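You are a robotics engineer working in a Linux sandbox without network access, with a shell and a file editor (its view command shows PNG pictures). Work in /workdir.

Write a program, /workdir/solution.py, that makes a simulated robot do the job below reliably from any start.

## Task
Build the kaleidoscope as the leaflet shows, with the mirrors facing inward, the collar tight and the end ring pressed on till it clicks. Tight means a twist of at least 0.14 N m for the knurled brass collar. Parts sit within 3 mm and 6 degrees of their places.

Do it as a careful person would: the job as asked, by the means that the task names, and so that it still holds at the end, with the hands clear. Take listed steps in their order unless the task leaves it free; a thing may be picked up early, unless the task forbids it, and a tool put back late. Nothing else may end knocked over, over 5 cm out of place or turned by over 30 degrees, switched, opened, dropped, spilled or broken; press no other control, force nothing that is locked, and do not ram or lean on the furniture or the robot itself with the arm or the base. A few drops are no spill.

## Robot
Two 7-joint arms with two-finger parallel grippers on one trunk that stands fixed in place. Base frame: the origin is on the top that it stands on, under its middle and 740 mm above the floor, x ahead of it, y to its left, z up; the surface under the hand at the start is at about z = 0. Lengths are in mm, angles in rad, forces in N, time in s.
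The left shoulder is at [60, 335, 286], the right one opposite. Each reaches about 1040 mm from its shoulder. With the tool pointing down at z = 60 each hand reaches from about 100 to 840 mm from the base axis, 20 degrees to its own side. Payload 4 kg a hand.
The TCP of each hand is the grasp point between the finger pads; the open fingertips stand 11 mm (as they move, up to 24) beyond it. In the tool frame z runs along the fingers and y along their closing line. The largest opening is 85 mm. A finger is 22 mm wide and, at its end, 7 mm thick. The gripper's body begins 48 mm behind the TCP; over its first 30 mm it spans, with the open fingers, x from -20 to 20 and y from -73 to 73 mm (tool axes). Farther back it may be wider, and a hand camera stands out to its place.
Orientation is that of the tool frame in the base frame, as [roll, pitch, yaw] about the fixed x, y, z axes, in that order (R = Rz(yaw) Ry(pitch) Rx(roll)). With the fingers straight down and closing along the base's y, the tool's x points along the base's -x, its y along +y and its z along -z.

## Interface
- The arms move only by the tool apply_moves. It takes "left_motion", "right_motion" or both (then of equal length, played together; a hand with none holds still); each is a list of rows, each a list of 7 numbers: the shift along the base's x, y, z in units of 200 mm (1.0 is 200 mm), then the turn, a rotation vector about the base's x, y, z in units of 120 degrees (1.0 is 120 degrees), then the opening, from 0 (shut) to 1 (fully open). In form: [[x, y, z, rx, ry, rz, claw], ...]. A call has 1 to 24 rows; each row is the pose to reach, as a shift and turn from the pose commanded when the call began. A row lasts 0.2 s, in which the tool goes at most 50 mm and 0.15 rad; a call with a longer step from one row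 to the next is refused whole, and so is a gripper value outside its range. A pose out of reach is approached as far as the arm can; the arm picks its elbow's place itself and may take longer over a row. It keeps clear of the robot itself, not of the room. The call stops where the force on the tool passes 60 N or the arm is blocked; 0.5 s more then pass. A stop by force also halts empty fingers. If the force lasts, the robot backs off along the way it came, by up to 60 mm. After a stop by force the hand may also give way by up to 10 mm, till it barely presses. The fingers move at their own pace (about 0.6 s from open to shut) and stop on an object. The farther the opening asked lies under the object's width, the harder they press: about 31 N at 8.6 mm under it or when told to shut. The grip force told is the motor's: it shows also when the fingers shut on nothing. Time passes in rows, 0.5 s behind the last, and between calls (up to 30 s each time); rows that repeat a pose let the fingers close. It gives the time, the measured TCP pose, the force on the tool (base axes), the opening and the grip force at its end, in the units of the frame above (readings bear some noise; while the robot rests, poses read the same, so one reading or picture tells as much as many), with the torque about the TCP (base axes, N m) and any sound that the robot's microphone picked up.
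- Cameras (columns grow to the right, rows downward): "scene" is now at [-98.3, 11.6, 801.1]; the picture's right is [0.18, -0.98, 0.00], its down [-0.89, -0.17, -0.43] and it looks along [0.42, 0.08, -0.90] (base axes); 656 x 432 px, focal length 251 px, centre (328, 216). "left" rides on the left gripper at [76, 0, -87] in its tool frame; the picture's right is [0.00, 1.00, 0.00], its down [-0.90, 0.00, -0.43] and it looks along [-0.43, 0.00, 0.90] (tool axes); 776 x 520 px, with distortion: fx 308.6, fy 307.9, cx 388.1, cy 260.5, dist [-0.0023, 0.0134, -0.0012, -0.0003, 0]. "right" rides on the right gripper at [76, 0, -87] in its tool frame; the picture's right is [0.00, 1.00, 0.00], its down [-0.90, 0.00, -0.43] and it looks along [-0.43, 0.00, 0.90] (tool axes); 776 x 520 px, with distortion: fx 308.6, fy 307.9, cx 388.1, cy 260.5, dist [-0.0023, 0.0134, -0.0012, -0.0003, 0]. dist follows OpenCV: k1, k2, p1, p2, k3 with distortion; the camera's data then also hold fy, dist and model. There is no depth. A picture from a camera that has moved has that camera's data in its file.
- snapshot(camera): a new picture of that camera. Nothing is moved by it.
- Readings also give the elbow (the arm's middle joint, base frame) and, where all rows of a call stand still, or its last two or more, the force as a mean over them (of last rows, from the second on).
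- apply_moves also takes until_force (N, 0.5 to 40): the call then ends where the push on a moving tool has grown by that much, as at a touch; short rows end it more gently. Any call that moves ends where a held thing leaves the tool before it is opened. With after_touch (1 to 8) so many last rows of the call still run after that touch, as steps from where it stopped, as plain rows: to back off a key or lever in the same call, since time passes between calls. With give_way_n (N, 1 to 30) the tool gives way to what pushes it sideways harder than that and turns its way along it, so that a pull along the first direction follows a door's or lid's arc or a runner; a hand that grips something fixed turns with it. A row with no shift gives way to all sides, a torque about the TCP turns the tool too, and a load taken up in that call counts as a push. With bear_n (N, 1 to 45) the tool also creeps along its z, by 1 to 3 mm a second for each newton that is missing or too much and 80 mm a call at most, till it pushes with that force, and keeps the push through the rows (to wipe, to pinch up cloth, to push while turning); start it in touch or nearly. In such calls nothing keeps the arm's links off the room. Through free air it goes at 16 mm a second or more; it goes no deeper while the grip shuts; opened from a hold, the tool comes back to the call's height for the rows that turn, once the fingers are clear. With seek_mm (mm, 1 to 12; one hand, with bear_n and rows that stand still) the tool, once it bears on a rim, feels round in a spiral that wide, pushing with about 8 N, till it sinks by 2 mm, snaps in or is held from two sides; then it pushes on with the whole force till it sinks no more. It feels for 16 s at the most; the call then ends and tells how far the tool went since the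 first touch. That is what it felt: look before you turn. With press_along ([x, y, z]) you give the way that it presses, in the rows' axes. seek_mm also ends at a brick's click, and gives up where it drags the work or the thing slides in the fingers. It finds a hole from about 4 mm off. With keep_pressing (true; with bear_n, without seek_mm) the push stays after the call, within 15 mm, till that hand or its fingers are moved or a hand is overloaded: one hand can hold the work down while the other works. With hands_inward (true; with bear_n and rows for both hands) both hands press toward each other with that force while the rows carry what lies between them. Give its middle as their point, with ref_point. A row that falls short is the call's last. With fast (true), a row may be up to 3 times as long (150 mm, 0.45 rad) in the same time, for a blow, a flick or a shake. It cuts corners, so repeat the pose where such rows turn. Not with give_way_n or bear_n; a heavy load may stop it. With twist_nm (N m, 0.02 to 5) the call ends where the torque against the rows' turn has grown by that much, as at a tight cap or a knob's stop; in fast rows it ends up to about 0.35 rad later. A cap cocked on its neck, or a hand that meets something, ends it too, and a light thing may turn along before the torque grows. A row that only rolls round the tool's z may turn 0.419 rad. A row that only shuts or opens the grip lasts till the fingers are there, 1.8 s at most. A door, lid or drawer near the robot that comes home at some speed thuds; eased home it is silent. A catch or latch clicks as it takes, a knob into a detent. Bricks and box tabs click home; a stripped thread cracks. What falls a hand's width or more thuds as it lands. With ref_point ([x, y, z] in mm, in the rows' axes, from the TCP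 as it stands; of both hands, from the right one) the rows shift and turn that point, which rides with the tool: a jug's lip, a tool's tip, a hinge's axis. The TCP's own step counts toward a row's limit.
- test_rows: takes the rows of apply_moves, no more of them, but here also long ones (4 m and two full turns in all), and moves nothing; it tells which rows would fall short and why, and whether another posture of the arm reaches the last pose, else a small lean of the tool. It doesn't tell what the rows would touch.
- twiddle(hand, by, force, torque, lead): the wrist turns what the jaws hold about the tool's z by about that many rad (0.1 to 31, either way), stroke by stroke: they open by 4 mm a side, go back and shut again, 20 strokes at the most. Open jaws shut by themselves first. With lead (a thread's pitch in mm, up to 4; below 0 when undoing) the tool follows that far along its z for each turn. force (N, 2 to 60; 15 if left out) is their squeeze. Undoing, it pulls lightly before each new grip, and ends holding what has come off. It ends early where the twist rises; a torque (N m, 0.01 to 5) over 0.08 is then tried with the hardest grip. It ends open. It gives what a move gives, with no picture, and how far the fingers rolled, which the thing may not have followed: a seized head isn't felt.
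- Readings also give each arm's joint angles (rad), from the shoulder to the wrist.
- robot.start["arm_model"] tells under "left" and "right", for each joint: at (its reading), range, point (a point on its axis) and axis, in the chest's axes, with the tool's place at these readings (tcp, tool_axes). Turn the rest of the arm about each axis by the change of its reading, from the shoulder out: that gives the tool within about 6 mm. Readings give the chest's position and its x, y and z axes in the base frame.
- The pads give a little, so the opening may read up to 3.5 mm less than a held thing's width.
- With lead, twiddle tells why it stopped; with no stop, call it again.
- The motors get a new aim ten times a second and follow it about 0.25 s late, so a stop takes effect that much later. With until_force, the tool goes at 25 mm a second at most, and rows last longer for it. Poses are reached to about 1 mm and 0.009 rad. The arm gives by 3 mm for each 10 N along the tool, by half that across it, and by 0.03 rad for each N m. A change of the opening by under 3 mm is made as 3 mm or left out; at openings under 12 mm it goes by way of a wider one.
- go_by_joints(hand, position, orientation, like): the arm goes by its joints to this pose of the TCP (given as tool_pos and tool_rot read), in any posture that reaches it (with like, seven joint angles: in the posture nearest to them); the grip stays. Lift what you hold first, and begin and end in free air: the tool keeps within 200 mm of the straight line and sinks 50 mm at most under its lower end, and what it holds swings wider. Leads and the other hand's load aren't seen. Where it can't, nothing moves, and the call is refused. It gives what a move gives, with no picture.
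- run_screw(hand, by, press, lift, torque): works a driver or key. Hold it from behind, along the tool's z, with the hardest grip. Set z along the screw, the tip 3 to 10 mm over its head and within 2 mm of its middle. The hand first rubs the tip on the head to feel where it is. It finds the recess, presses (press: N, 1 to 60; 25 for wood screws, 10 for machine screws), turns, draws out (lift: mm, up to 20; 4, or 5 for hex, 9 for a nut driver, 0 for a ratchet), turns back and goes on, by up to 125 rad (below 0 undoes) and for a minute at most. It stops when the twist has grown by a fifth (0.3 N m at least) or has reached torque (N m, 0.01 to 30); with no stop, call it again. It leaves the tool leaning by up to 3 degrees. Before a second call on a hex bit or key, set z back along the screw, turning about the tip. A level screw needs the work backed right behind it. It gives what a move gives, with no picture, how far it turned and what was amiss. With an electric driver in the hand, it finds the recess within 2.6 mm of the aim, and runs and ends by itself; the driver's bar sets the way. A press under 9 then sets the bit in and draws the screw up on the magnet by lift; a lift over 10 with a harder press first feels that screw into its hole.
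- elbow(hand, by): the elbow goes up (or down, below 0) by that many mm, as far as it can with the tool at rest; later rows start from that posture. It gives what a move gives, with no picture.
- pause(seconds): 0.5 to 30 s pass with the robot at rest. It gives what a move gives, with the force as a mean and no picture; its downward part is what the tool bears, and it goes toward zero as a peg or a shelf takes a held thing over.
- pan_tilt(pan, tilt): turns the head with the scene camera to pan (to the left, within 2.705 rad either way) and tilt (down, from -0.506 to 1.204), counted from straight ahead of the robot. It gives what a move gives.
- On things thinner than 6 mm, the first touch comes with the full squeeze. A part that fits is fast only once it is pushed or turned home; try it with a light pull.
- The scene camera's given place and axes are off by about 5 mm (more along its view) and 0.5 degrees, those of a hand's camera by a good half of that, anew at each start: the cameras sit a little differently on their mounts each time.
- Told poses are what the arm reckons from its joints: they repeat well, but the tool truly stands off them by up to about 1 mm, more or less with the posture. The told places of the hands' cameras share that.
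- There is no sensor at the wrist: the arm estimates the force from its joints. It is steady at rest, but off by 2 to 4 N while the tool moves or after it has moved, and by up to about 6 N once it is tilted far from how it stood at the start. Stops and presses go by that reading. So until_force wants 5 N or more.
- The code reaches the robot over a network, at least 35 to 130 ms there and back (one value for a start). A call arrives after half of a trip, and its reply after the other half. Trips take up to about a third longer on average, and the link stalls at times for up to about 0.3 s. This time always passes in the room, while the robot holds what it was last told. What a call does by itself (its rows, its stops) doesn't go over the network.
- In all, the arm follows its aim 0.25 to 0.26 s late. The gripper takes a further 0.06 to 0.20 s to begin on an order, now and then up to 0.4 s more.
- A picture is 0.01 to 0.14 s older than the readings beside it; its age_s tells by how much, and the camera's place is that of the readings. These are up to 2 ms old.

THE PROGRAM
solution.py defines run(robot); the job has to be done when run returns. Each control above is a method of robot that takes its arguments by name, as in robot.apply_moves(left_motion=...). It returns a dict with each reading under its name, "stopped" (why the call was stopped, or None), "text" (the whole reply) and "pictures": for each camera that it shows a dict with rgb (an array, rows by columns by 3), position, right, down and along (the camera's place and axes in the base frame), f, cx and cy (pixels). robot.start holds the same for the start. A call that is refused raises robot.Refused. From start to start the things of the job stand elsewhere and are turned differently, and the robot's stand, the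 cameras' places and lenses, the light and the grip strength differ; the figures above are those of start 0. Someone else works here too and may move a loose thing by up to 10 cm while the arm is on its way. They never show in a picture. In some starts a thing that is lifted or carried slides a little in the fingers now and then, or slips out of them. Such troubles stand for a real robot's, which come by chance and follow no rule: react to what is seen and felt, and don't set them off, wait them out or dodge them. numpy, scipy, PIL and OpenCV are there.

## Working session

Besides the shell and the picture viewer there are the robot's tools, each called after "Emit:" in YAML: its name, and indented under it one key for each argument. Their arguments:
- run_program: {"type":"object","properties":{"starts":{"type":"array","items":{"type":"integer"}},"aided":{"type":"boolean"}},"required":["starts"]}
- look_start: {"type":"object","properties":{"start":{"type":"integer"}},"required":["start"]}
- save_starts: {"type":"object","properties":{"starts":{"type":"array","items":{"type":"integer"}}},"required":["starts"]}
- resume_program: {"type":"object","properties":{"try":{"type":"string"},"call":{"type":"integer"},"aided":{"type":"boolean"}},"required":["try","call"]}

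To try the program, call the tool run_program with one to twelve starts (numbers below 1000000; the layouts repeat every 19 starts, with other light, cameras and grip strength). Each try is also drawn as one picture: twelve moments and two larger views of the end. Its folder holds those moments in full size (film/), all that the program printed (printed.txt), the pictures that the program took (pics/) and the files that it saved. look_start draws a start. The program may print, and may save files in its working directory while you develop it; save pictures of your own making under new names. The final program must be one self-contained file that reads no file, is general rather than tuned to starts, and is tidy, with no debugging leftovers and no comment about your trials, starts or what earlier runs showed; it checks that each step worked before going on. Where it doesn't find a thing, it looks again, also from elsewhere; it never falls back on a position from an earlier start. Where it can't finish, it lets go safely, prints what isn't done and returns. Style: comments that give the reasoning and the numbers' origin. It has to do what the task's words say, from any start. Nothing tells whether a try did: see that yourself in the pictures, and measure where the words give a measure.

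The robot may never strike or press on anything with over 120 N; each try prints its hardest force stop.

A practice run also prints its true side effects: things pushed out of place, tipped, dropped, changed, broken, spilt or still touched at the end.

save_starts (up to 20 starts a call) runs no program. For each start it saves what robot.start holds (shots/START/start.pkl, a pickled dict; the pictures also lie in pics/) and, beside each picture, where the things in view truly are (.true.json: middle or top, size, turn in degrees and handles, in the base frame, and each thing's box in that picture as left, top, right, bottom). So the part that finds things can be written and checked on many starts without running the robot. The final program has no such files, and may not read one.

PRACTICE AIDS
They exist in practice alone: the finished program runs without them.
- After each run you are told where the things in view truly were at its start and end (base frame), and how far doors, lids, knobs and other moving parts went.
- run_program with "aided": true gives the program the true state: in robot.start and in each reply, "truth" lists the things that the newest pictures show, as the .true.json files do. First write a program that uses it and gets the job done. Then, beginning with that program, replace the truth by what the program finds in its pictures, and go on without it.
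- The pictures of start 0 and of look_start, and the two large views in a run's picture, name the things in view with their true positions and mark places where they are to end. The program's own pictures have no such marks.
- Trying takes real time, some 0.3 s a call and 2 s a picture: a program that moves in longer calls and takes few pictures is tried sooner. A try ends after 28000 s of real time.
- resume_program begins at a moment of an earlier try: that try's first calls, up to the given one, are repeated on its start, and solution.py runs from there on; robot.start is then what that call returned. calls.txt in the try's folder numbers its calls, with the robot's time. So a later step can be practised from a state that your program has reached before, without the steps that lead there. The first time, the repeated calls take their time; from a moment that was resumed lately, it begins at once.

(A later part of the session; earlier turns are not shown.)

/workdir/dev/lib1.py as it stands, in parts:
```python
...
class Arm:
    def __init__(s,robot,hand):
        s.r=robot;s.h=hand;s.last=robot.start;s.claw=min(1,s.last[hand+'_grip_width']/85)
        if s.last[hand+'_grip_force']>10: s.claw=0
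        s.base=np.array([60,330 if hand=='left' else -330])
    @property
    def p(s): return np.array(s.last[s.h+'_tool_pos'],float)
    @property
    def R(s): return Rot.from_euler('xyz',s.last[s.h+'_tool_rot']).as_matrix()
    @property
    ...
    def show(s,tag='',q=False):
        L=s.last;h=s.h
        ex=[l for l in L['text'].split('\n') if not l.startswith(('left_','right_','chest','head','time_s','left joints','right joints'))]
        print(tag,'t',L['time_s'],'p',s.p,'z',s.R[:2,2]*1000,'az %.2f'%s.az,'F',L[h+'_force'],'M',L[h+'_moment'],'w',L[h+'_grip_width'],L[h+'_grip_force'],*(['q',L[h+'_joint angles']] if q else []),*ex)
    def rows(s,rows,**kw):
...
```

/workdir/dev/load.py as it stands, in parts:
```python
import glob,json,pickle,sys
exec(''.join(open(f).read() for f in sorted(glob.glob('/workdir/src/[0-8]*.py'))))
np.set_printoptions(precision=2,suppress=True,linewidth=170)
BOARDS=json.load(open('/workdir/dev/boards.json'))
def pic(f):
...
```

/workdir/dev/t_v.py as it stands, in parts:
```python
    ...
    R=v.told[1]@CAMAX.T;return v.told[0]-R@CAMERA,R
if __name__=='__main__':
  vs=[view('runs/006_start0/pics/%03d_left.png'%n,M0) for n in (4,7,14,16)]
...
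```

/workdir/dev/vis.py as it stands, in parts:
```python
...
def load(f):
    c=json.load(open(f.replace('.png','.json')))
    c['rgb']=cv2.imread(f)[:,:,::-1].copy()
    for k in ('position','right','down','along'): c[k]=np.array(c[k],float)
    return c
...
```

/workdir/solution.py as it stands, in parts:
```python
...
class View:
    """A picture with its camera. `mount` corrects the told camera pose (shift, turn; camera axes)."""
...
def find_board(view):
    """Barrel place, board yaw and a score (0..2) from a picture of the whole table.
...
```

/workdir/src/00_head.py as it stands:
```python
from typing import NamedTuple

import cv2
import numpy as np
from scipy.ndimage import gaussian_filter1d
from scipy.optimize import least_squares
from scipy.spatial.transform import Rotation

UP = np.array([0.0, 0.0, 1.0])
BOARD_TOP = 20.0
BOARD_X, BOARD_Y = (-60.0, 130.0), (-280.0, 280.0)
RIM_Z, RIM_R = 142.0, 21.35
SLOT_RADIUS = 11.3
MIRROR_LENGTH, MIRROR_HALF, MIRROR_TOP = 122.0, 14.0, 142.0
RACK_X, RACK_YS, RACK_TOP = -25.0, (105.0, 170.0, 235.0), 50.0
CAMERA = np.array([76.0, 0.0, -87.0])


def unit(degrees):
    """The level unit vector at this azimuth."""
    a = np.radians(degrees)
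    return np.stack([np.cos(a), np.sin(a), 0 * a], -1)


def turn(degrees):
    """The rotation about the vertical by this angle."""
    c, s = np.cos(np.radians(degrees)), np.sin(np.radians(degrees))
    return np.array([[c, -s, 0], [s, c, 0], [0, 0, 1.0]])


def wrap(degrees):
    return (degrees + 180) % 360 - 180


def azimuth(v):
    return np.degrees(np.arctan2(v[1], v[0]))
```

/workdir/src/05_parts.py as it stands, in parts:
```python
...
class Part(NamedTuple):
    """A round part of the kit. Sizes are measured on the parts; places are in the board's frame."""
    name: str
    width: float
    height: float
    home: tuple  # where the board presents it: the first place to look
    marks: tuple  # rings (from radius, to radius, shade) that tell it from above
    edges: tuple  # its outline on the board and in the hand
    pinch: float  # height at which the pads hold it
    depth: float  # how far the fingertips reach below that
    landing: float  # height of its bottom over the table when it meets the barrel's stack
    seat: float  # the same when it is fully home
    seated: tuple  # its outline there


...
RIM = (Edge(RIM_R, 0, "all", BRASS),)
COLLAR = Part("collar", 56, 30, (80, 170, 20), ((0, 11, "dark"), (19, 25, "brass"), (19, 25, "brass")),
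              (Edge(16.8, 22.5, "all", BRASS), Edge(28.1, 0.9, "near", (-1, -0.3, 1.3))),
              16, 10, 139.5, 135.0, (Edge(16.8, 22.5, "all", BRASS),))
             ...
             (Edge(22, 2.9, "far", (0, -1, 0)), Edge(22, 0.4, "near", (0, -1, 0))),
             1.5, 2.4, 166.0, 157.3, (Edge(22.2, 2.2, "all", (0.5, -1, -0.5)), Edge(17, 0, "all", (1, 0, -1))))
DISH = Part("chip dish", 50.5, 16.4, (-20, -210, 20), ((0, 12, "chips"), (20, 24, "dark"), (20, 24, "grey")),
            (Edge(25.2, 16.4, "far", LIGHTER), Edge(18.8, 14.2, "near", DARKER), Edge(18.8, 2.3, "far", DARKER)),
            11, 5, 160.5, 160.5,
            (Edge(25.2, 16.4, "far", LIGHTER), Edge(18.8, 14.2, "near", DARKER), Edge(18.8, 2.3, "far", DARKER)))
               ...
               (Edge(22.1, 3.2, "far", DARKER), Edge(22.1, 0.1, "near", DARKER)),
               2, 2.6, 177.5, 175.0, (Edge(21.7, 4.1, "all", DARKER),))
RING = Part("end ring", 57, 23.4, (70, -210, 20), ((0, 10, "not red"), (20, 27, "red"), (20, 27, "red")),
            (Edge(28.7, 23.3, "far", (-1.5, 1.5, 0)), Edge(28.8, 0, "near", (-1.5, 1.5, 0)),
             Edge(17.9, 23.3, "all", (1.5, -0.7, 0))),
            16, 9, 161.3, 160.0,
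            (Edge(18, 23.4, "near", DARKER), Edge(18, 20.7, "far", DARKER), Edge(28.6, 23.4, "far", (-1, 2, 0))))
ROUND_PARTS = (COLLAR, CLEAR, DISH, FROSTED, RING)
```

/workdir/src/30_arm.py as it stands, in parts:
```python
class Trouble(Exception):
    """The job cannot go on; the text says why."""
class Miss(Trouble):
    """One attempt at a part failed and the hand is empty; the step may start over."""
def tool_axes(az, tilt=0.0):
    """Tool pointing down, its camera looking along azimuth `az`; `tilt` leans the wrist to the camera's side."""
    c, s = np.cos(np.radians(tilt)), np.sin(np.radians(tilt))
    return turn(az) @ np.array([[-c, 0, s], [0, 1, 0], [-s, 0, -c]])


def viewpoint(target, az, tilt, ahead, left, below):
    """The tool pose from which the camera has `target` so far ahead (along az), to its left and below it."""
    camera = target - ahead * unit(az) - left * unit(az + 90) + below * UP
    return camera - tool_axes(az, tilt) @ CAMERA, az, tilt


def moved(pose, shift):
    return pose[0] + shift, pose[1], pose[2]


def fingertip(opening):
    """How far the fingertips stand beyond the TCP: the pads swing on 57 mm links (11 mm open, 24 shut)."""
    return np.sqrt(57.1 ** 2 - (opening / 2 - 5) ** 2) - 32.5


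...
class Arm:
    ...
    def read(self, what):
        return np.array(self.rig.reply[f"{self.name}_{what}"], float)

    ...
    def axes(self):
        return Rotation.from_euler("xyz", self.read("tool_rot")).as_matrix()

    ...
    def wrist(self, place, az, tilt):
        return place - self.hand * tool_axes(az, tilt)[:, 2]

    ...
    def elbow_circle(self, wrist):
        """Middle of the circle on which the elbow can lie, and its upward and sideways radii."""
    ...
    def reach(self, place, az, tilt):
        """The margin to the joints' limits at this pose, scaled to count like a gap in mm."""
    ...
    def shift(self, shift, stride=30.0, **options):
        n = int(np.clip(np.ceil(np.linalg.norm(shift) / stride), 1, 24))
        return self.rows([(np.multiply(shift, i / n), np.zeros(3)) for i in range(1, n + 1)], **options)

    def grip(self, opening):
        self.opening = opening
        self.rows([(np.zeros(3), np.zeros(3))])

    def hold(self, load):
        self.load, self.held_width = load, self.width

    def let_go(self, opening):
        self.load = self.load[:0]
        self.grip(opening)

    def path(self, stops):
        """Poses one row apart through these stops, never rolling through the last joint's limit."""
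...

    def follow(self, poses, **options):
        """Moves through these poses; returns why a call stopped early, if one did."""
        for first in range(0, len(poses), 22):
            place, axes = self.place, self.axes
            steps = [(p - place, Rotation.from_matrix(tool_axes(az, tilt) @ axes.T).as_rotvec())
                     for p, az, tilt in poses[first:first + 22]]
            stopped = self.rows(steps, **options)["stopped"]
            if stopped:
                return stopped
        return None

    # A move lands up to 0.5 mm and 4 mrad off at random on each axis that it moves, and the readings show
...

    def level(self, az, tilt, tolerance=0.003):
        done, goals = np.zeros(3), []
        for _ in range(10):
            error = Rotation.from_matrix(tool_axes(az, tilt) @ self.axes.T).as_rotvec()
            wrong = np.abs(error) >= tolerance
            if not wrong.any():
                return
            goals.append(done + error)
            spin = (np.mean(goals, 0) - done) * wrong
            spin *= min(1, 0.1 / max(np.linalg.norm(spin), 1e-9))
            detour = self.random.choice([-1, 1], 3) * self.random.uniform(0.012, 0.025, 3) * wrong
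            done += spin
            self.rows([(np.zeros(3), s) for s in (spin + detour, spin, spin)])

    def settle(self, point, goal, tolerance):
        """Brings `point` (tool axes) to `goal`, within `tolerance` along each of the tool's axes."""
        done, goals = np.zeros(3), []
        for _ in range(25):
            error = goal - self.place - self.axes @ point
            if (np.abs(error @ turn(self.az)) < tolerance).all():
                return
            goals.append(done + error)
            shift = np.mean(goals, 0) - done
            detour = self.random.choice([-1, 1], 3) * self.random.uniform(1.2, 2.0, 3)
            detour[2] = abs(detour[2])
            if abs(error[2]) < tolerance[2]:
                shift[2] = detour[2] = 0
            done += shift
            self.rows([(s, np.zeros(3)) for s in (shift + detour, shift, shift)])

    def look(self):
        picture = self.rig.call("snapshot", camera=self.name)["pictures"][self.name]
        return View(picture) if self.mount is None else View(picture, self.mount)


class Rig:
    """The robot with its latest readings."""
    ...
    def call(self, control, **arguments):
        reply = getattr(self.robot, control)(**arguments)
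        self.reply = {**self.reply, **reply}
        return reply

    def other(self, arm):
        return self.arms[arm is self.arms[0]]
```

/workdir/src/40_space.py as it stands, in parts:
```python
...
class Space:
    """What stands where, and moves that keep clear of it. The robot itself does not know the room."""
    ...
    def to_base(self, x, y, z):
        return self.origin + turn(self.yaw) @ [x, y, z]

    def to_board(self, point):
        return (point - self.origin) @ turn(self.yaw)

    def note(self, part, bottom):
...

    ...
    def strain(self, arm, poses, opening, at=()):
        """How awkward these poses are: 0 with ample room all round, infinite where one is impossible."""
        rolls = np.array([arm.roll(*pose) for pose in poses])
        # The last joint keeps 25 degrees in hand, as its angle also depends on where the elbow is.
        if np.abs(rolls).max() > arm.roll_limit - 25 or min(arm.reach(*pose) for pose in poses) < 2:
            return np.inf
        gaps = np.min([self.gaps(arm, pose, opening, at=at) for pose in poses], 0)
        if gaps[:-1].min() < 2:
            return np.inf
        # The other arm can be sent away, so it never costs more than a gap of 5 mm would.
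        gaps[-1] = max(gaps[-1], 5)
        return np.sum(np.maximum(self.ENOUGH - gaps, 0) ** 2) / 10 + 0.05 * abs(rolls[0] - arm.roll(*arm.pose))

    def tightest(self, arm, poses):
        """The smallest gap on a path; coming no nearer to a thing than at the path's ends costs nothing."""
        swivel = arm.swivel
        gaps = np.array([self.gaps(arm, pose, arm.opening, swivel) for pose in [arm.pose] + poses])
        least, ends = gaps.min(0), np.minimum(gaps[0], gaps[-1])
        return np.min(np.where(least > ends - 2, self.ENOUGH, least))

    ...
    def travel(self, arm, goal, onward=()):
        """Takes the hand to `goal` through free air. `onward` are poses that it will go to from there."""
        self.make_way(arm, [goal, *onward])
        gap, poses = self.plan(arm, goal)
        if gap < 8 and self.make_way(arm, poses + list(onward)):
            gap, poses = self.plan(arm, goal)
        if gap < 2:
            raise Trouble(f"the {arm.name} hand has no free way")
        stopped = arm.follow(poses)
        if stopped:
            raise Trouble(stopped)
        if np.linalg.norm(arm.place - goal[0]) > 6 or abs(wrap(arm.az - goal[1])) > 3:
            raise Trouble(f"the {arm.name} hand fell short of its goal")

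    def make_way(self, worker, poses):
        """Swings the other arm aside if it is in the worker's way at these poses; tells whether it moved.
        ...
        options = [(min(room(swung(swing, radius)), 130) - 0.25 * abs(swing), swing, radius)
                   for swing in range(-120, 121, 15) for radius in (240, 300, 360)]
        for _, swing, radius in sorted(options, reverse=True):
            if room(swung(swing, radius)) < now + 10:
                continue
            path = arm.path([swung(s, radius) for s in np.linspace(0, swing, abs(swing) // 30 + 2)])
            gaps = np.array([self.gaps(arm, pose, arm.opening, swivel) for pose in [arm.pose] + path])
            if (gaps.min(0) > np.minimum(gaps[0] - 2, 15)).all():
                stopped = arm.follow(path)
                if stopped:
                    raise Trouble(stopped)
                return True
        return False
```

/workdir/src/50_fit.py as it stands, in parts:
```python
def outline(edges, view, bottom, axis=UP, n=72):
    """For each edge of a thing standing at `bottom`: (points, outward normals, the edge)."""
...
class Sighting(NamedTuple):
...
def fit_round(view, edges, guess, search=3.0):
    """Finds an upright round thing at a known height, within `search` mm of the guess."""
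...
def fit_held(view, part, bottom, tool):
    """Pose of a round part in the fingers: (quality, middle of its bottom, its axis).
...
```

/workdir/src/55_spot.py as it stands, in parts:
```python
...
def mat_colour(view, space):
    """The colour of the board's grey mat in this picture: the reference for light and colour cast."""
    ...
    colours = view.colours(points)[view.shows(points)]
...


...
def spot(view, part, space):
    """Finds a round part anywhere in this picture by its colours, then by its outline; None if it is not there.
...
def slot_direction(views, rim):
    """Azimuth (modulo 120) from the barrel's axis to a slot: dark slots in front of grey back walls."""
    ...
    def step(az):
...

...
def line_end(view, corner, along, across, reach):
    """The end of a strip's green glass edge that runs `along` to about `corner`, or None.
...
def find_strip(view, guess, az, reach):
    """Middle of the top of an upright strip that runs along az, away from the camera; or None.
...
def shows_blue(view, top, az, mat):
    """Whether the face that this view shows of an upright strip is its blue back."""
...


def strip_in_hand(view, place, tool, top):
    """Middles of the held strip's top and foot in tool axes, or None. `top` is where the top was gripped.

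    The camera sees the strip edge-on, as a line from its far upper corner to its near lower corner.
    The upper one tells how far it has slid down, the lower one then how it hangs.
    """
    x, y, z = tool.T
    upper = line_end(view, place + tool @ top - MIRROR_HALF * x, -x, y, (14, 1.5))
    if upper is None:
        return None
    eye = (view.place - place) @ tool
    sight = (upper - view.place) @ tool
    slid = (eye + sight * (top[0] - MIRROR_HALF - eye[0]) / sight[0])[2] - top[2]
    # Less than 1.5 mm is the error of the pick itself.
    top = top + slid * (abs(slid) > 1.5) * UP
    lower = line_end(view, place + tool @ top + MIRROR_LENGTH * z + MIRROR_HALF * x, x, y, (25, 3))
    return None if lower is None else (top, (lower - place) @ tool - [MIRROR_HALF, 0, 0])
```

```bash
cd /workdir; python3 - <<'E'
s=open('src/40_space.py').read()
old=s[s.index("        rolls = np.array([arm.roll(*pose) for pose in poses])"):s.index("    def tightest")]
new='''        rolls = np.array([arm.roll(*pose) for pose in poses])
        spare = arm.roll_limit - np.abs(rolls).max()  # degrees, counted like a gap
        if min(spare, *(arm.reach(*pose) for pose in poses)) < 2:
            return np.inf
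        gaps = np.min([self.gaps(arm, pose, opening, at=at) for pose in poses], 0)
        # The other arm can be sent away, so it never costs more than a gap of 5 mm would.
        gaps = np.array([spare, *gaps[:-1], max(gaps[-1], 5)])
        if gaps.min() < 2:
            return np.inf
        return np.sum(np.maximum(self.ENOUGH - gaps, 0) ** 2) / 10 + 0.05 * abs(rolls[0] - arm.roll(*arm.pose))

'''
s=s.replace(old,new)
open('src/40_space.py','w').write(s)

s=open('src/55_spot.py').read()
old=s[s.index("    eye = (view.place - place) @ tool"):]
new='''    eye, sight = (view.place - place) @ tool, (upper - view.place) @ tool
    top = np.array([top[0], 0, eye[2] + sight[2] * (top[0] - MIRROR_HALF - eye[0]) / sight[0]])
    lower = line_end(view, place + tool @ (top + [MIRROR_HALF, 0, MIRROR_LENGTH]), x, y, (25, 3))
    if lower is None:
        return None
    # The corner lies on its line of sight, as far from the top's middle as the strip's size says.
    sight = (lower - view.place) @ tool / np.linalg.norm(lower - view.place)
    out = (top - eye) @ sight
    corner = eye + sight * (out + np.sqrt(out ** 2 - np.sum((top - eye) ** 2) + MIRROR_LENGTH ** 2 + MIRROR_HALF ** 2))
    lean = np.arctan2(corner[0] - top[0], corner[2] - top[2]) - np.arctan2(MIRROR_HALF, MIRROR_LENGTH)
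    return corner - MIRROR_HALF * np.array([np.cos(lean), 0, -np.sin(lean)]), np.degrees(lean)
'''
s=s.replace(old,new).replace('''"""Middles of the held strip's top and foot in tool axes, or None. `top` is where the top was gripped.''','''"""The middle of the held strip's foot (tool axes) and its lean, or None. `top` is its top as gripped.''')
open('src/55_spot.py','w').write(s)

s=open('src/30_arm.py').read()
s=s.replace('''    def grip(self, opening):''','''    def feel(self, shift, stride=1.0, force=5.0):
        """Moves till the push has grown by `force`; tells whether it touched.

        The stop comes 0.25 s late, so the stride (mm a row) sets how much harder it pushes: 4 N for each mm.
        """
        return self.shift(shift, stride, until_force=force)["stopped"] is not None

    def grip(self, opening):''')
s=s.replace('''    def follow(self, poses, **options):
        """Moves through these poses; returns why a call stopped early, if one did."""''','''    def follow(self, poses):
        """Moves through these poses in free air."""''')
s=s.replace('''            stopped = self.rows(steps, **options)["stopped"]
            if stopped:
                return stopped
        return None
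''','''            stopped = self.rows(steps)["stopped"]
            if stopped:
                raise Trouble(stopped)

    def go(self, *stops):
        self.follow(self.path(stops))

    def where(self, point):
        """Base-frame place of a point given in tool axes."""
        return self.place + self.axes @ point
''')
s=s.replace("error = goal - self.place - self.axes @ point","error = goal - self.where(point)")
s=s.replace("tolerance=0.003","tolerance=0.005")
open('src/30_arm.py','w').write(s)
s=open('src/40_space.py').read()
s=s.replace('''        stopped = arm.follow(poses)
        if stopped:
            raise Trouble(stopped)
''','''        arm.follow(poses)
''').replace('''                stopped = arm.follow(path)
                if stopped:
                    raise Trouble(stopped)
''','''                arm.follow(path)
''')
open('src/40_space.py','w').write(s)
s=open('src/05_parts.py').read()
s=s.replace("1.5, 2.4, 166.0, 157.3","1.5, 3.0, 166.5, 157.3").replace("11, 5, 160.5, 160.5","11, 4.5, 160.5, 160.5").replace("2, 2.6, 177.5, 175.0","2, 3.2, 178.2, 175.0")
s=s.replace("depth: float  # how far the fingertips reach below that","depth: float  # how far the fingertips' lowest corner reaches below that")
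open('src/05_parts.py','w').write(s)
E
cat > src/60_job.py <<'E'


def grip_point(part, tilt):
    """The point between the pads (tool axes) at which a round part is pinched by a tool tilted so far.

    On a tilted hand it lies towards the 22 mm wide finger's lower corner, so that enough pad is under it.
    """
    x, t = min(7.0, tilt / 2), np.radians(tilt)
    return np.array([x, 0, fingertip(part.width) - (part.depth - (11 - x) * np.sin(t)) / np.cos(t)])


def holding(point, place, az, tilt):
    """The tool pose that has `point` (tool axes) at `place`."""
    return place - tool_axes(az, tilt) @ point, az, tilt


def overlook(point, place, az, tilt):
    """From 45 mm ahead and 25 mm above that, the camera sees the barrel's top past what is held."""
    return holding(point, place + 45 * unit(az) + 25 * UP, az, tilt)


class Plan(NamedTuple):
    cost: float
    arm: Arm
    tilt: float
    pick: float  # azimuth at the pick
    put: float  # azimuth at the barrel


class Job:
    """The leaflet's steps, each checked before the next."""

    def __init__(self, robot):
        self.rig = Rig(robot)
        self.space = None
        self.arm = None  # the arm at work
        self.stack = RIM, RIM_Z  # outline of the last thing on the barrel, and the height that it counts from
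        self.slots = []  # azimuths of the barrel's empty slots
        self.way_back = None  # where the thing in the hand was taken, and how far it was lifted

    # Finding one's way about

    def find_bench(self):
        picture = self.rig.robot.start["pictures"]["scene"]
        for pan in (0.0, 0.7, -0.7, 1.4, -1.4, None):
            origin, yaw, score = find_board(View(picture))
            # The board's whole outline is worth 1.5, the barrel 0.5; the arms hide some of the outline.
            if score > 1.1:
                self.space = Space(self.rig, origin, yaw)
                return
            if pan is not None:
                self.rig.call("pan_tilt", pan=pan, tilt=1.1)
                picture = self.rig.call("snapshot", camera="scene")["pictures"]["scene"]
        raise Trouble("the board with the barrel is not in sight")

    @property
    def stack_top(self):
        return self.space.posts["barrel"][3]

    def grow_stack(self, top):
        self.space.posts["barrel"] = (*self.space.posts["barrel"][:3], max(top, self.stack_top))

    def easiest(self, arm, poses_at, opening, at):
        """(strain, azimuth) of the least awkward way to take the poses that `poses_at` gives for an azimuth."""
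        return min((self.space.strain(arm, poses_at(az), opening, at), az) for az in self.space.yaw + np.arange(0, 360, 15))

    def look_at(self, target, ahead, left, below, roll=None):
        """A picture of `target` from the easiest side, or from as near to that roll of the wrist as is easy."""
        arm = self.arm
        poses = [viewpoint(target, az, tilt, ahead + below * np.tan(np.radians(tilt)), left, below)
                 for tilt in (0, 12, 24) for az in range(0, 360, 15)]
        costs = [self.space.strain(arm, [pose], arm.opening) + pose[2]
                 + (0 if roll is None else 0.3 * abs(arm.roll(*pose) - roll)) for pose in poses]
        if np.isinf(min(costs)):
            return None
        self.space.travel(arm, poses[np.argmin(costs)])
        return arm.look()

    def take_over(self, arm):
        if arm is not self.arm:
            self.withdraw()
            self.arm = arm
        if arm.mount is None:
            self.calibrate()

    def withdraw(self):
        """Lifts the working hand clear of all that stands on the board."""
        if self.arm and self.arm.place[2] < 280:
            self.arm.shift((285 - self.arm.place[2]) * UP)

    def calibrate(self):
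        """Finds the hand camera's true mount, and the barrel's axis, from views of the barrel's top.

        Views from opposite sides tell the camera's offset, views from two heights its lean.
        """
        arm, space, (edges, z) = self.arm, self.space, self.stack
        arm.opening = 85.0
        side = 110 if arm.roll(*arm.pose) > 0 else -110
        guess, search, views, sightings = space.to_base(0, 0, z), 40, [], []
        for ahead, left, below, roll in ((50, 0, 220, side), (15, 20, 130, side), (55, -45, 140, 0), (10, 45, 170, 0),
                                         (55, -20, 130, -side), (15, 25, 210, -side), (40, 0, 180, 0), (40, 0, 150, side)):
            view = self.look_at(guess + edges[0].height * UP, ahead, left, below, roll)
            seen = view and fit_round(view, edges, guess, search)
            if seen and seen.quality > 0.6:
                guess, search = seen.bottom, 8
                space.origin[:2] = guess[:2]
                views.append(view)
                sightings.append(seen)
            if len(views) == 6:
                break
        if len(views) < 5:
            raise Trouble("the barrel's top could not be made out")
        arm.mount, centre, spread = calibrate(views, sightings)
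        if spread > 0.5:
            raise Trouble("the views of the barrel do not agree")
        space.origin[:2] = centre[:2]
        if edges is RIM:
            slot = slot_direction(views, centre)
            self.slots = [slot, slot + 120, slot + 240]
            # The barrel's hexagonal foot keys it to the board, so its slots also give the board's exact yaw.
            space.yaw += np.clip((slot - space.yaw + 30) % 60 - 30, -3, 3)

    def barrel_axis(self, view):
        """The barrel's axis as this view has it: the arm's own error differs by up to 1 mm between postures."""
        edges, z = self.stack
        seen = fit_round(view, edges, self.space.to_base(0, 0, z))
        return seen.bottom * [1, 1, 0] if seen.quality > 0.5 else self.space.origin

    def attempt(self, step, *arguments):
        for _ in range(4):
            try:
                return step(*arguments)
            except Miss as miss:
                why = miss
                self.arm.shift(max(0.0, 230 - self.arm.place[2]) * UP)
        raise Trouble(why)

    # The mirrors

    def plan_mirror(self, arm, y, top, back, slots):
        """How to take the strip at `top` to one of these slots so that its back, now facing `back`, faces out."""
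        space, plans = self.space, []
        point = np.array([0, 0, fingertip(3) - MIRROR_GRIP])
        foot = point + MIRROR_LENGTH * UP
        for side in (90, -90):
            grasp = holding(point, top, back + side, 0)
            cost = space.strain(arm, [grasp, moved(grasp, 140 * UP), self.beside(top, back, back + side)], 25,
                                [("mirror", y), ("rack", y)])
            for slot in slots:
                mouth = space.to_base(0, 0, RIM_Z) + SLOT_RADIUS * unit(slot)
                poses = [holding(point, mouth + 25 * UP, slot + side, 0), overlook(foot, mouth + 12 * UP, slot + side, 0)]
                plans.append((Plan(cost + space.strain(arm, poses, 14, ["barrel"]), arm, 0, back + side, slot + side), slot))
        return min(plans, key=lambda plan: plan[0].cost)

    @staticmethod
    def beside(top, back, az):
        """A viewpoint along a strip in the rack, far enough to one side to show that side's colour."""
        return viewpoint(top + 30 * unit(back), az, 0, 60, 0, 150)

    def choose_arm(self):
        space = self.space

        def cost(arm):
            return sum(self.plan_mirror(arm, y, space.to_base(RACK_X, y, MIRROR_TOP), space.yaw, [space.yaw + slot])[0].cost
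                       for y, slot in zip(RACK_YS, (60, 180, 300)))

        self.take_over(min(self.rig.arms, key=lambda arm: (cost(arm), np.linalg.norm(arm.shoulder - space.origin) < 200)))

    def take_mirror(self, y):
        """Lifts the strip at rack place y out; returns the plan, its slot and its top in tool axes."""
        arm, space = self.arm, self.space
        guess = space.to_base(RACK_X, y, MIRROR_TOP)
        arm.opening = 25.0
        for back in (space.yaw, space.yaw + 180):
            plan, slot = self.plan_mirror(arm, y, guess, back, self.slots)
            if np.isinf(plan.cost):
                continue
            space.travel(arm, self.beside(guess, back, plan.pick))
            view = arm.look()
            top = find_strip(view, guess, plan.pick, (15, 15))
            if top is not None and shows_blue(view, top, plan.pick, mat_colour(view, space)):
                break
        else:
            raise Miss("no strip with a blue back is within reach in the rack")
        point = np.array([0, 0, fingertip(3) - MIRROR_GRIP])
        grasp = holding(point, top, plan.pick, 0)
        space.travel(arm, moved(grasp, 25 * UP), [grasp, moved(grasp, 140 * UP)])
        if arm.feel(grasp[0] - arm.place, 4, 6) and arm.place[2] > grasp[0][2] + 3:
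            raise Miss("the fingers met something over the strip")
        arm.settle(point, top, (1.0, 0.7, 1.0))
        arm.grip(0)
        if not 1.5 < arm.width < 4:
            arm.grip(25)
            raise Miss("the fingers did not close on the strip")
        top = (top - arm.place) @ arm.axes * [1, 0, 1]
        arm.hold(np.array([[*top[:2], top[2] + z, MIRROR_HALF] for z in np.linspace(30, MIRROR_LENGTH - 10, 6)]))
        self.way_back = arm.pose, 140
        del space.posts["mirror", y]
        # Slowly till its foot has left the rack, then up till it hangs over the other strips.
        arm.rows([(z * UP, np.zeros(3)) for z in (5, 11, 18, 26, 35, 55, 85, 120, 150)])
        return plan, slot, top

    def enter_slot(self, plan, slot, top):
        """Brings the held strip's foot into the slot's mouth, which leaves it about 0.4 mm to each side."""
        arm, space, az = self.arm, self.space, plan.put
        foot = top + MIRROR_LENGTH * UP
        for along, out in ((0, 0), (0, 0), (0, 0.4), (0, -0.4), (0.6, 0.2), (-0.6, 0.2), (0.6, -0.3), (-0.6, -0.3), (0, 0.8)):
            mouth = space.to_base(0, 0, RIM_Z) + SLOT_RADIUS * unit(slot)
            space.travel(arm, overlook(foot, mouth + 12 * UP, az, 0), [holding(top, mouth + 25 * UP, az, 0)])
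            view = arm.look()
            seen = strip_in_hand(view, arm.place, arm.axes, top)
            if seen is None:
                continue
            foot, lean = seen
            tilt = lean if abs(lean) > 1 else 0
            mouth = self.barrel_axis(view) + RIM_Z * UP + (SLOT_AIM + out) * unit(slot) + along * unit(az)
            # The strips already in stand 12 mm proud of the rim.
            arm.go(holding(foot, mouth + 17 * UP, az, tilt))
            arm.level(az, tilt)
            if not arm.feel(mouth + 2.5 * UP - arm.where(foot), 2):
                arm.settle(foot, mouth + 2 * UP, (0.3, 0.13, 0.6))
                arm.feel(-7 * UP, 0.6)
                if arm.where(foot)[2] < RIM_Z - 3:
                    return
            arm.shift(25 * UP)
        raise Trouble("the strip does not enter its slot")

    def fit_mirror(self, y):
        arm, space = self.arm, self.space
        plan, slot, top = self.take_mirror(y)
        self.enter_slot(plan, slot, top)
        # Down till the fingertips are level with the seated strips' tops; it slides the rest by itself.
        for _ in range(3):
            rest = arm.place[2] - fingertip(3) - (MIRROR_SEATED + 0.5)
            if rest < 3 or not arm.feel(-rest * UP, 5, 7):
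                break
        arm.let_go(14)
        self.slots.remove(slot)
        self.grow_stack(MIRROR_SEATED)
        seated = space.to_base(0, 0, MIRROR_SEATED) + SLOT_AIM * unit(slot)
        for _ in range(3):
            arm.shift(30 * UP)
            # From here each mm that it stands too high moves its far end by 0.7 mm in the picture.
            seen = find_strip(arm.look(), seated, plan.put, (12, 2))
            if seen is not None and np.linalg.norm(seen - seated) < 1.6:
                return
            arm.grip(0)
            arm.feel(seated + (fingertip(0) - 3) * UP - arm.place, 2, 8)
        raise Trouble("the strip does not sit in its slot")

    # The round parts

    def plan_part(self, part, bottom):
        """The arm, tilt and azimuths for a part. Its tilt holds from pick to put, so that the part stays level."""
        plans = []
        landing = self.space.to_base(0, 0, part.landing + part.pinch)
        clear = self.space.to_base(0, 0, max(self.stack_top, part.landing) + part.pinch)
        for arm in sorted(self.rig.arms, key=lambda arm: arm is not self.arm):
            for tilt in range(0, 26, 5):
                # Upright is best, and a change of hands costs a camera's calibration.
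                cost = tilt + 60 * (arm is not self.arm)
                if plans and cost > min(plan.cost for plan in plans):
                    break
                point = grip_point(part, tilt)
                pick = self.easiest(arm, lambda az: [holding(point, bottom + z * UP, az, tilt) for z in (part.pinch, part.pinch + HOVER)],
                                    part.width + 16, [part.name])
                put = self.easiest(arm, lambda az: [holding(point, landing, az, tilt), overlook(point, clear, az, tilt)],
                                   part.width + 10, ["barrel"])
                plans.append(Plan(cost + pick[0] + put[0], arm, tilt, pick[1], put[1]))
        plan = min(plans, key=lambda plan: plan.cost)
        if np.isinf(plan.cost):
            raise Trouble("neither hand has room to take it")
        return plan

    def search(self, part, near):
        """Looks about for a part that is not where it was thought to be, the nearest places first."""
        space = self.space
        self.arm.opening = 85.0
        places = [space.to_base(x, y, BOARD_TOP) for x in (-70, 60) for y in (-230, -90, 90, 230)]
        for target, roll in [(near, 90), (near, -90)] + [(p, None) for p in sorted(places, key=lambda p: np.linalg.norm(p - near))]:
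            view = self.look_at(np.array([*target[:2], BOARD_TOP]), 60, 0, 270, roll)
            seen = view and spot(view, part, space)
            if seen:
                return seen.bottom
        raise Trouble("it is nowhere in sight")

    def take_part(self, part):
        """Lifts a round part; returns the plan and the pinched point of its axis in tool axes."""
        space = self.space
        bottom = space.to_base(*space.posts[part.name][:2], space.posts[part.name][3] - part.height)
        for _ in range(6):
            plan = self.plan_part(part, bottom)
            if plan.arm is not self.arm:
                self.take_over(plan.arm)
                continue
            arm, point = self.arm, grip_point(part, plan.tilt)
            arm.opening = part.width + 16
            grasp = holding(point, bottom + part.pinch * UP, plan.pick, plan.tilt)
            space.travel(arm, moved(grasp, HOVER * UP), [grasp])
            # Someone may have moved it meanwhile, so it is only taken where the last look shows it.
            seen = spot(arm.look(), part, space)
            expected, bottom = bottom, seen.bottom if seen else self.search(part, bottom)
            space.note(part, bottom)
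            if seen and np.linalg.norm(bottom - expected) < 5:
                break
        else:
            raise Miss("it does not stay where it is seen")
        pinch = bottom + part.pinch * UP
        if arm.feel(pinch - arm.where(point), 5, 6) and arm.where(point)[2] > pinch[2] + 2:
            raise Miss("the fingers met something beside it")
        arm.settle(point, pinch, (0.8, 0.6, 0.4))
        arm.grip(0)
        if abs(arm.width - part.width) > 2.5:
            arm.grip(min(85, part.width + 16))
            raise Miss("the fingers did not close on it")
        rim = bottom + 5 * UP + (part.width / 2 - 5) * unit(np.arange(0, 360, 45))
        arm.hold(np.c_[(rim - arm.place) @ arm.axes, np.full(len(rim), 5.0)])
        self.way_back = arm.pose, HOVER
        point = (pinch - arm.place) @ arm.axes * [1, 0, 1]
        arm.rows([(z * UP, np.zeros(3)) for z in (6, 20, HOVER)])
        return plan, point

    def land_part(self, part, plan, point):
        """Lowers the held part on to the barrel till it rests; returns the barrel's axis."""
        arm, space, az, tilt = self.arm, self.space, plan.put, plan.tilt
        clear = (max(self.stack_top, part.landing) + part.pinch) * UP
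        for aside in (0, 0, 0.7 * unit(az), -0.7 * unit(az), 0.7 * unit(az + 90), -0.7 * unit(az + 90)):
            space.travel(arm, overlook(point, space.origin + clear, az, tilt), [holding(point, space.origin + clear, az, tilt)])
            view = arm.look()
            axis = self.barrel_axis(view)
            quality, bottom, upright = fit_held(view, part, arm.where(point) - part.pinch * UP, arm.axes)
            arm.go(holding(point, axis + clear + 12 * UP, az, tilt))
            arm.level(az, tilt)
            arm.settle(point, axis + aside + clear + 5 * UP, (0.25, 0.25, 0.8))
            # The arm gives 1.5 mm before the push counts as a touch.
            arm.feel((part.landing + part.pinch - 5 - arm.where(point)[2]) * UP)
            if arm.where(point)[2] - part.pinch < part.landing + 2:
                return axis
            arm.shift(25 * UP)
        raise Trouble("it does not go on to the barrel")

    def check_seat(self, part, plan, axis):
        """Checks by its outline that the part lies in its place, with a second look from elsewhere if need be."""
        arm, seat = self.arm, axis + part.seat * UP
        self.grow_stack(part.seat + part.height)
        del self.space.posts[part.name]
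        arm.go(moved(arm.pose, 25 * UP), viewpoint(axis + self.stack_top * UP, arm.az, plan.tilt, 45 + 2 * plan.tilt, 0, 140))
        view = arm.look()
        for roll in (-np.sign(arm.roll(*arm.pose)) * 60, None):
            seen = view and fit_round(view, part.seated, seat, 4)
            if seen and seen.quality > 0.5 and np.linalg.norm(seen.bottom - seat) < 1.6:
                self.stack = part.seated, part.seat
                return
            view = roll and self.look_at(axis + self.stack_top * UP, 40, 0, 150, roll)
        raise Trouble("it does not lie in its place")

    def fit_part(self, part):
        plan, point = self.take_part(part)
        axis = self.land_part(part, plan, point)
        clicked = part is RING and self.push_home()
        self.arm.let_go(part.width + 10)
        if part is COLLAR:
            self.tighten(axis)
        if part is RING and not clicked:
            self.press_ring(axis)
        self.check_seat(part, plan, axis)

    def tighten(self, axis):
        """Screws the collar down, in strokes over the widest turn that the hand has room for."""
        arm, space = self.arm, self.space
        place = axis + (COLLAR.landing + COLLAR.pinch + grip_point(COLLAR, 0)[2]) * UP
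        facing = azimuth(place - arm.shoulder) + 180  # the azimuth at which the last joint is at zero
        rolls = np.arange(-140, 141, 10)
        strains = np.array([space.strain(arm, [(place, facing + roll, 0)], 72, ["barrel"]) for roll in rolls])
        # A stroke of up to 150 degrees goes straight forward; a longer one would first roll back.
        gain, first, last = max((rolls[j] - rolls[i] - 3 * strains[i:j + 1].max(), rolls[j], rolls[i])
                                for i in range(len(rolls)) for j in range(i + 3, min(i + 16, len(rolls))))
        if np.isinf(gain):
            raise Trouble("the hand has no room to turn it")
        space.make_way(arm, [(place, facing + roll, 0) for roll in range(last, first + 1, 10)])
        rolled, stops = 0.0, 0
        while stops < 2:
            # The thread is three turns long.
            if rolled > 5 * 2 * np.pi:
                raise Trouble("it turns without getting tight")
            arm.opening = COLLAR.width + 14
            arm.go((place - min(rolled / (2 * np.pi), 3) * PITCH * UP, facing + first, 0))
            reply = self.rig.call("twiddle", hand=arm.name, by=float(np.radians(first - last)), force=20,
                                  torque=TIGHT, lead=PITCH)
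            rolled += max(reply["fingers rolled"], 0.5)
            # One stop may be a knock or noise: it is tight when the next stroke meets the torque at once, too.
            stops = stops + 1 if "torque asked for" in (reply["stopped"] or "") else 0
            if stops == 2 and reply["fingers rolled"] > 0.6:
                stops = 1

    def push_home(self):
        """Pushes the held ring down; tells whether it clicked. The arm gives 3 mm for each 10 N."""
        return any("heard:" in self.arm.shift(-depth * UP, 1, until_force=28)["text"] for depth in (8, 3))

    def press_ring(self, axis):
        """Presses the ring with both fingertips on its top, for when it slid in the grip before it clicked."""
        arm, top = self.arm, axis + (RING.landing + RING.height) * UP
        tip = np.array([0, 0, fingertip(40)])
        arm.shift(28 * UP)
        arm.opening = 40.0
        _, az = self.easiest(arm, lambda az: [holding(tip, top, az, 0)], 40, ["barrel"])
        arm.go(holding(tip, top + 8 * UP, az, 0))
        arm.feel(-14 * UP)
        if not any("heard:" in arm.shift(-depth * UP, 1)["text"] for depth in (7, 3, 3)):
            raise Trouble("it does not click")

    # Ending

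    def clear_away(self):
        """Puts back what is still in the hand and lifts the hand clear."""
        arm = self.arm
        if arm and len(arm.load):
            pose, lift = self.way_back
            self.withdraw()
            self.space.travel(arm, moved(pose, lift * UP))
            arm.feel(-lift * UP, 5)
            arm.let_go(arm.width + 14)
        self.withdraw()


def run(robot):
    job = Job(robot)
    steps = [("finding the board", job.find_bench), ("finding the barrel", job.choose_arm)]
    steps += [(f"mirror {n}", job.fit_mirror, y) for n, y in enumerate(RACK_YS, 1)]
    steps += [(part.name, job.fit_part, part) for part in ROUND_PARTS]
    for n, (name, *step) in enumerate(steps):
        try:
            job.attempt(*step)
        except (Trouble, robot.Refused) as trouble:
            print(f"Stopped at {name}: {trouble}. Not done: {', '.join(later[0] for later in steps[n:])}.")
            break
    else:
        print("The kaleidoscope is built.")
    try:
        job.clear_away()
    except (Trouble, robot.Refused) as trouble:
        print(f"The hand could not be taken clear: {trouble}.")
E
cat >> /tmp/ins.txt <<'E'
E
python3 - <<'E'
s=open('/workdir/src/00_head.py').read()
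s=s.replace("CAMERA = ","SLOT_AIM = 11.5\nMIRROR_SEATED, MIRROR_GRIP = 154.0, 15.0\nPITCH, TIGHT = 1.5, 0.3\nHOVER = 45.0\nCAMERA = ")
open('/workdir/src/00_head.py','w').write(s)
E
cat > src/95_dev.py <<'E'


# ---- dev logging ----
import time as _t
np.set_printoptions(precision=2, suppress=True, linewidth=200)
_N = [0]
def _wrap(owner, name, fmt):
    f = getattr(owner, name) if not isinstance(owner, dict) else owner[name]
    def g(*a, **k):
        t = _t.process_time()
        r = f(*a, **k)
        m = fmt(r, *a, **k)
        if m: print('   ', name, m, '[%.1fs]' % (_t.process_time() - t) if _t.process_time() - t > .5 else '')
        return r
    if isinstance(owner, dict): owner[name] = g
    else: setattr(owner, name, g)
_call = Rig.call
def _logcall(self, control, **a):
    r = _call(self, control, **a); _N[0] += 1
    h = a.get('hand') or a.get('camera') or ('left' if 'left_motion' in a else 'right')
    if control == 'snapshot': print('#%d snap %s' % (_N[0], h)); return r
    ex = [l[:150] for l in r['text'].split('\n') if not l.startswith(('left_', 'right_', 'chest', 'head', 'time_s', 'left joints', 'right joints'))]
    rows = a.get(h + '_motion')
    if rows and len(rows) == 3 and rows[1] == rows[2] and not ex: return r
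    if h in ('left', 'right'):
        arm = self.arms[h == 'right']
        print('#%d %s t%.0f %s%s' % (_N[0], h[0].upper(), r['time_s'], control if control != 'apply_moves' else 'n%d' % len(rows), ' uf%g' % a['until_force'] if 'until_force' in a else ''),
              arm.place.round(1), 'az%.1f tl%.1f roll%.0f q7 %.0f sw%.0f' % (arm.az, arm.tilt, arm.roll(*arm.pose), np.degrees(arm.read('joint angles')[6]), np.degrees(arm.swivel)),
              'F', r[h + '_force'], 'w', arm.width, *ex)
    return r
Rig.call = _logcall
_G = globals()
_s = lambda r: r and '%s q%.2f g%.2f' % (r.bottom, r.quality, r.growth)
_wrap(_G, 'find_board', lambda r, *a: str(r))
_wrap(_G, 'fit_round', lambda r, v, e, g, search=3: _s(r) + ' d %s' % (r.bottom - g)[:2])
_wrap(_G, 'spot', lambda r, v, p, s: p.name + ' ' + (_s(r) + ' board %s' % s.to_board(r.bottom) if r else 'NONE'))
_wrap(_G, 'calibrate', lambda r, *a: '%s %s %s %.2f' % (r[0][:3], r[0][3:] * 1000, r[1], r[2]))
_wrap(_G, 'slot_direction', lambda r, *a: '%.2f' % r)
_wrap(_G, 'find_strip', lambda r, v, g, az, _: 'NONE' if r is None else str((r - g) @ turn(az)))
_wrap(_G, 'shows_blue', lambda r, *a: str(r))
_wrap(_G, 'strip_in_hand', lambda r, v, p, t, top: 'top %s -> %s' % (top, r))
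_wrap(_G, 'fit_held', lambda r, v, p, b, t: 'q%.2f d %s tilt %.1f' % (r[0], (r[1] - b) @ turn(azimuth(t[:, 1]) - 90), np.degrees(np.cross(UP, r[2]) @ t[:, 1])))
_wrap(Arm, 'settle', lambda r, a, p, g, t: '#%d err %s' % (_N[0], (a.where(p) - g) @ turn(a.az)))
_wrap(Space, 'plan', lambda r, s, a, g: 'gap %.0f rows %d' % (r[0], len(r[1])) if r[0] < 20 else '')
_wrap(Space, 'make_way', lambda r, *a: 'MOVED' if r else '')
_wrap(Job, 'plan_part', lambda r, j, p, b: '%s cost %.0f %s tilt %d pick %.0f put %.0f' % (p.name, r.cost, r.arm.name, r.tilt, r.pick, r.put))
_wrap(Job, 'plan_mirror', lambda r, j, a, *_: '%s cost %.0f pick %.0f put %.0f slot %.0f' % (a.name, r[0].cost, r[0].pick, r[0].put, r[1]))
_wrap(Job, 'land_part', lambda r, j, p, pl, pt: 'bottom %.1f (landing %.1f)' % (j.arm.where(pt)[2] - p.pinch, p.landing))
_Miss = Miss.__init__
def _miss(self, *a): print('!!! MISS', *a); _Miss(self, *a)
Miss.__init__ = _miss
E
cat > dev/build.sh <<'E'
#!/bin/sh
# build.sh [final]
cd /workdir
if [ "$1" = final ]; then cat src/[0-8]*.py > solution.py; else cat src/[0-9]*.py > solution.py; fi
python3 -m py_compile solution.py && wc -l solution.py; rm -rf __pycache__
E
chmod +x dev/build.sh; dev/build.sh
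```

```text
1380 solution.py
```

```bash
cd /workdir; cat > dev/fake.py <<'E'
# kinematic stand-in: checks the planning on saved starts without the simulator
import sys,pickle,json,time,glob
exec(''.join(open(f).read() for f in sorted(glob.glob('/workdir/src/[0-8]*.py'))))
np.set_printoptions(precision=0,suppress=True,linewidth=170)
B=json.load(open('/workdir/dev/boards.json'))
class Fake:
    class Refused(Exception): pass
    def __init__(s,n):
        s.start=pickle.load(open(f'/workdir/shots/{n}/start.pkl','rb'));s.st=dict(s.start);s.t=0;s.held=0;s.log=[];s.tw=0
    def put(s,arm,p,R):
        sw=arm.swivel;h=arm.name;r0=arm.roll(*arm.pose)
        s.st[h+'_tool_pos']=list(p);s.st[h+'_tool_rot']=list(Rotation.from_matrix(R).as_euler('xyz'))
        az=azimuth(R[:,1])-90;t=np.degrees(np.arcsin(-R[2,0]))
        m,u,sd=arm.elbow_circle(arm.wrist(p,az,t));s.st[h+'_elbow']=list(m+u*np.cos(sw)+sd*np.sin(sw))
        q=list(s.st[h+'_joint angles']);q[6]+=-arm.roll_sign*np.radians(wrap(arm.roll(p,az,t)-r0));s.st[h+'_joint angles']=q
        job.rig.reply={**job.rig.reply,**s.st}
        if job.space:
            g=job.space.gaps(arm,arm.pose,arm.opening,sw);g[1:3]=99
            s.least=np.minimum(getattr(s,'least',g),g);s.q7=max(getattr(s,'q7',0),abs(np.degrees(q[6])) if q[5]>0 else 0)
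    def apply_moves(s,left_motion=None,right_motion=None,**k):
        arm=job.rig.arms[left_motion is None];rows=np.array(left_motion or right_motion);assert 1<=len(rows)<=24
        p,R=arm.place,arm.axes;lp,lr=np.zeros(3),Rotation.identity()
        for r in rows:
            d,w=r[:3]*200,Rotation.from_rotvec(r[3:6]*np.radians(120))
            assert np.linalg.norm(d-lp)<=50 and (w*lr.inv()).magnitude()<=.15,(d-lp,(w*lr.inv()).magnitude())
            lp,lr=d,w;s.put(arm,p+d,w.as_matrix()@R)
        s.t+=.5+.2*len(rows)
        s.st[arm.name+'_grip_width']=max(rows[-1,6]*85,s.held)
        return {**s.st,'stopped':None,'text':'heard: snap'}
    def twiddle(s,hand,by,**k):
        s.t+=8;arm=job.rig.arms[hand=='right'];s.tw+=by;stop=s.tw>19
        if s.tw==by: s.log.append('twiddle %.0f from roll %.0f'%(np.degrees(by),arm.roll(*arm.pose)))
        for i in range(10): s.put(arm,arm.place,turn(-np.degrees(by)/10)@arm.axes)
        return {**s.st,'stopped':'torque asked for' if stop else None,'text':'','fingers rolled':.1 if stop else by}
    def snapshot(s,camera): return {'pictures':{camera:s.start['pictures'][camera]}}
def S(b): return Sighting(np.array(b,float),1,0,None,None)
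def true(x,y,z): return np.array([*b[:2],0])+turn(b[2])@[x,y,z]
find_board=lambda v:(np.array(b[:2])+[15,-10],b[2]+1,1.5)
fit_round=lambda v,e,g,search=3:S(true(0,0,g[2]))
calibrate=lambda v,s:(np.zeros(6),s[0].bottom,.1)
slot_direction=lambda v,c:(b[2]+60)%120
def find_strip(v,g,az,r): R.held=2.6;return g
shows_blue=lambda *a:True
mat_colour=lambda *a:0
strip_in_hand=lambda v,p,t,top:(top+122*UP,0)
fit_held=lambda v,p,b,t:(1,b,UP)
MOVED={}
def spot(v,part,sp): R.held=part.width;return S(true(*MOVED.get(part.name,part.home)))
_pp=Job.plan_part
def pp(s,part,bt):
    r=_pp(s,part,bt);R.log.append('%s %s t%d c%.0f'%(part.name[:5],r.arm.name[0],r.tilt,r.cost));return r
Job.plan_part=pp
_es=Job.enter_slot
def es(s,plan,slot,top): R.log.append('m %s c%.0f'%(plan.arm.name[0],plan.cost));_es(s,plan,slot,top)
Job.enter_slot=es
_mw=Space.make_way
def mw(s,w,p):
    r=_mw(s,w,p)
    if r: R.log.append('WAY %s'%s.rig.other(w).place)
    return r
Space.make_way=mw
_pl=Space.plan
def pl(s,a,g):
    r=_pl(s,a,g)
    if r[0]<12: R.log.append('GAP %.0f'%r[0])
    return r
Space.plan=pl
_ji=Job.__init__
def ji(s,r):
    global job;_ji(s,r);job=s
Job.__init__=ji
if __name__=='__main__':
  for n in sys.argv[1:]:
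    b=B[n];R=Fake(n);t=time.time();print('start',n,end=' ');run(R)
    print('   t %.0f cpu %.0f'%(R.t,time.time()-t),R.least,'q7 %.0f'%R.q7,' | '.join(R.log))
E
python3 dev/fake.py 0 5 9
```

```text
start 0 The kaleidoscope is built.
   t 281 cpu 3 [ 25.  99.  99.  40. 189.  41.  80. 148.] q7 147 m l c4 | m l c7 | m l c13 | colla l t0 c0 | twiddle 150 from roll 90 | clear l t5 c8 | chip  l t0 c1 | frost l t0 c1 | end r l t0 c1
start 5 The kaleidoscope is built.
   t 279 cpu 2 [ 26.  99.  99.  44. 180.  47.  52. 243.] q7 151 m l c4 | m l c8 | m l c14 | colla l t0 c0 | twiddle 150 from roll 70 | clear l t20 c23 | chip  l t15 c18 | frost l t0 c0 | end r l t0 c0
start 9 Stopped at mirror 3: no strip with a blue back is within reach in the rack. Not done: mirror 3, collar, clear pane, chip dish, frosted pane, end ring.
   t 67 cpu 1 [27. 99. 99.  8. 15. 92.  2. -6.] q7 167 m l c49 | WAY [ 294. -384.  393.] | m l c99
```

```bash
cd /workdir; cat > /tmp/d.py <<'E'
import sys;sys.argv=['x']
exec(open('/workdir/dev/fake.py').read().split("if __name__")[0])
_st=Space.strain
n='9';b=B[n];R=Fake(n)
job=Job(R);job.find_bench();job.choose_arm();print(R.log,R.least)
for a in job.rig.arms: print(a.name,a.pose,a.swivel,a.shoulder,a.nearest,a.upper,a.fore,a.hand)
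arm=job.arm;sp=job.space
point=np.array([0,0,fingertip(3)-15]);foot=point+122*UP
for y in RACK_YS:
  for side in (90,-90):
    top=sp.to_base(RACK_X,y,142);g=holding(point,top,side,0)
    for p in (g,moved(g,140*UP),job.beside(top,0,side)): print(y,side,round(arm.roll(*p)),sp.gaps(arm,p,25,at=[('mirror',y),('rack',y)]))
for slot in (60,180,300):
  for side in (90,-90):
    mouth=sp.to_base(0,0,142)+11.3*unit(slot)
    for p in (holding(point,mouth+25*UP,slot+side,0),overlook(foot,mouth+12*UP,slot+side,0)): print(slot,side,round(arm.roll(*p)),sp.gaps(arm,p,14,at=['barrel']))
E
python3 /tmp/d.py
```

```text
[] [27. 99. 99.  8. 15. 92. 26. 20.]
left (array([ 149., -295.,  283.]), np.float64(-150.0), np.float64(12.000000000000002)) 0.04827231900250335 [ 60. 330. 286.] 243.2742059164336 420.8325201312275 314.41720690827344 309.50021001608377
right (array([ 367., -402.,  393.]), np.float64(-0.034024462469915306), np.float64(-0.11459155902616465)) 0.019530283960221856 [  60. -330.  286.] 243.24794755035762 420.8008079840152 314.45719899534816 309.5002100160838
105.0 90 -11 [113.  41. 128. 192. 297. 115.  38.  41.]
105.0 90 -11 [ 69. 133. 206. 262. 260. 122.  64.  42.]
105.0 90 -15 [ 99.  48. 182. 193. 257. 135.  75.  71.]
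105.0 -90 169 [113.  41. 128. 192. 297. 115.  75.  77.]
105.0 -90 169 [ 69. 133. 206. 262. 260. 122.  76.  75.]
105.0 -90 166 [ 92.  64. 182. 193. 258. 131.  74.  76.]
170.0 90 -13 [126.  41. 128. 192. 294. 122.  85.  89.]
170.0 90 -13 [ 80. 133. 206. 262. 260. 131.  99.  90.]
170.0 90 -17 [110.  48. 182. 193. 256. 145. 118. 119.]
170.0 -90 167 [126.  41. 128. 192. 294. 122. 131. 132.]
170.0 -90 167 [ 80. 133. 206. 262. 260. 131. 138. 133.]
170.0 -90 164 [105.  48. 182. 193. 256. 141. 131. 132.]
235.0 90 -15 [137.  41. 128. 192. 292. 103. 139. 141.]
235.0 90 -15 [ 88. 133. 206. 262. 260. 118. 148. 142.]
235.0 90 -20 [119.  70. 182. 193. 256. 131. 168. 169.]
235.0 -90 165 [137.  41. 128. 192. 292. 103. 190. 191.]
235.0 -90 165 [ 88. 133. 206. 262. 260. 118. 200. 193.]
235.0 -90 162 [115.  48. 182. 193. 256. 142. 191. 190.]
60 90 48 [ 78.  70. 153. 179. 272. 112.  39.  47.]
60 90 51 [ 42. 151. 206. 280. 265. 104.  23.   4.]
60 -90 -132 [ 78.  70. 153. 188. 272. 112.  12.  14.]
60 -90 -135 [-19. 181. 206. 222. 188. 117.  78.   8.]
180 90 169 [ 75.  80. 153. 193. 286. 103.   2.  16.]
180 90 170 [-45. 192. 206. 260. 243.  91.  21.  -8.]
180 -90 -11 [ 75.  80. 153. 193. 286. 103.   2.  16.]
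180 -90 -11 [ 46. 149. 206. 260. 243. 117.  42.  22.]
300 90 -72 [ 70.  87. 153. 188. 273. 106.  -5.  -4.]
300 90 -76 [ 13. 169. 206. 222. 188. 126.  69.  23.]
300 -90 108 [ 70.  87. 153. 179. 273. 106.  43.  42.]
300 -90 112 [-24. 180. 206. 280. 265.  81.  22.  -7.]
```

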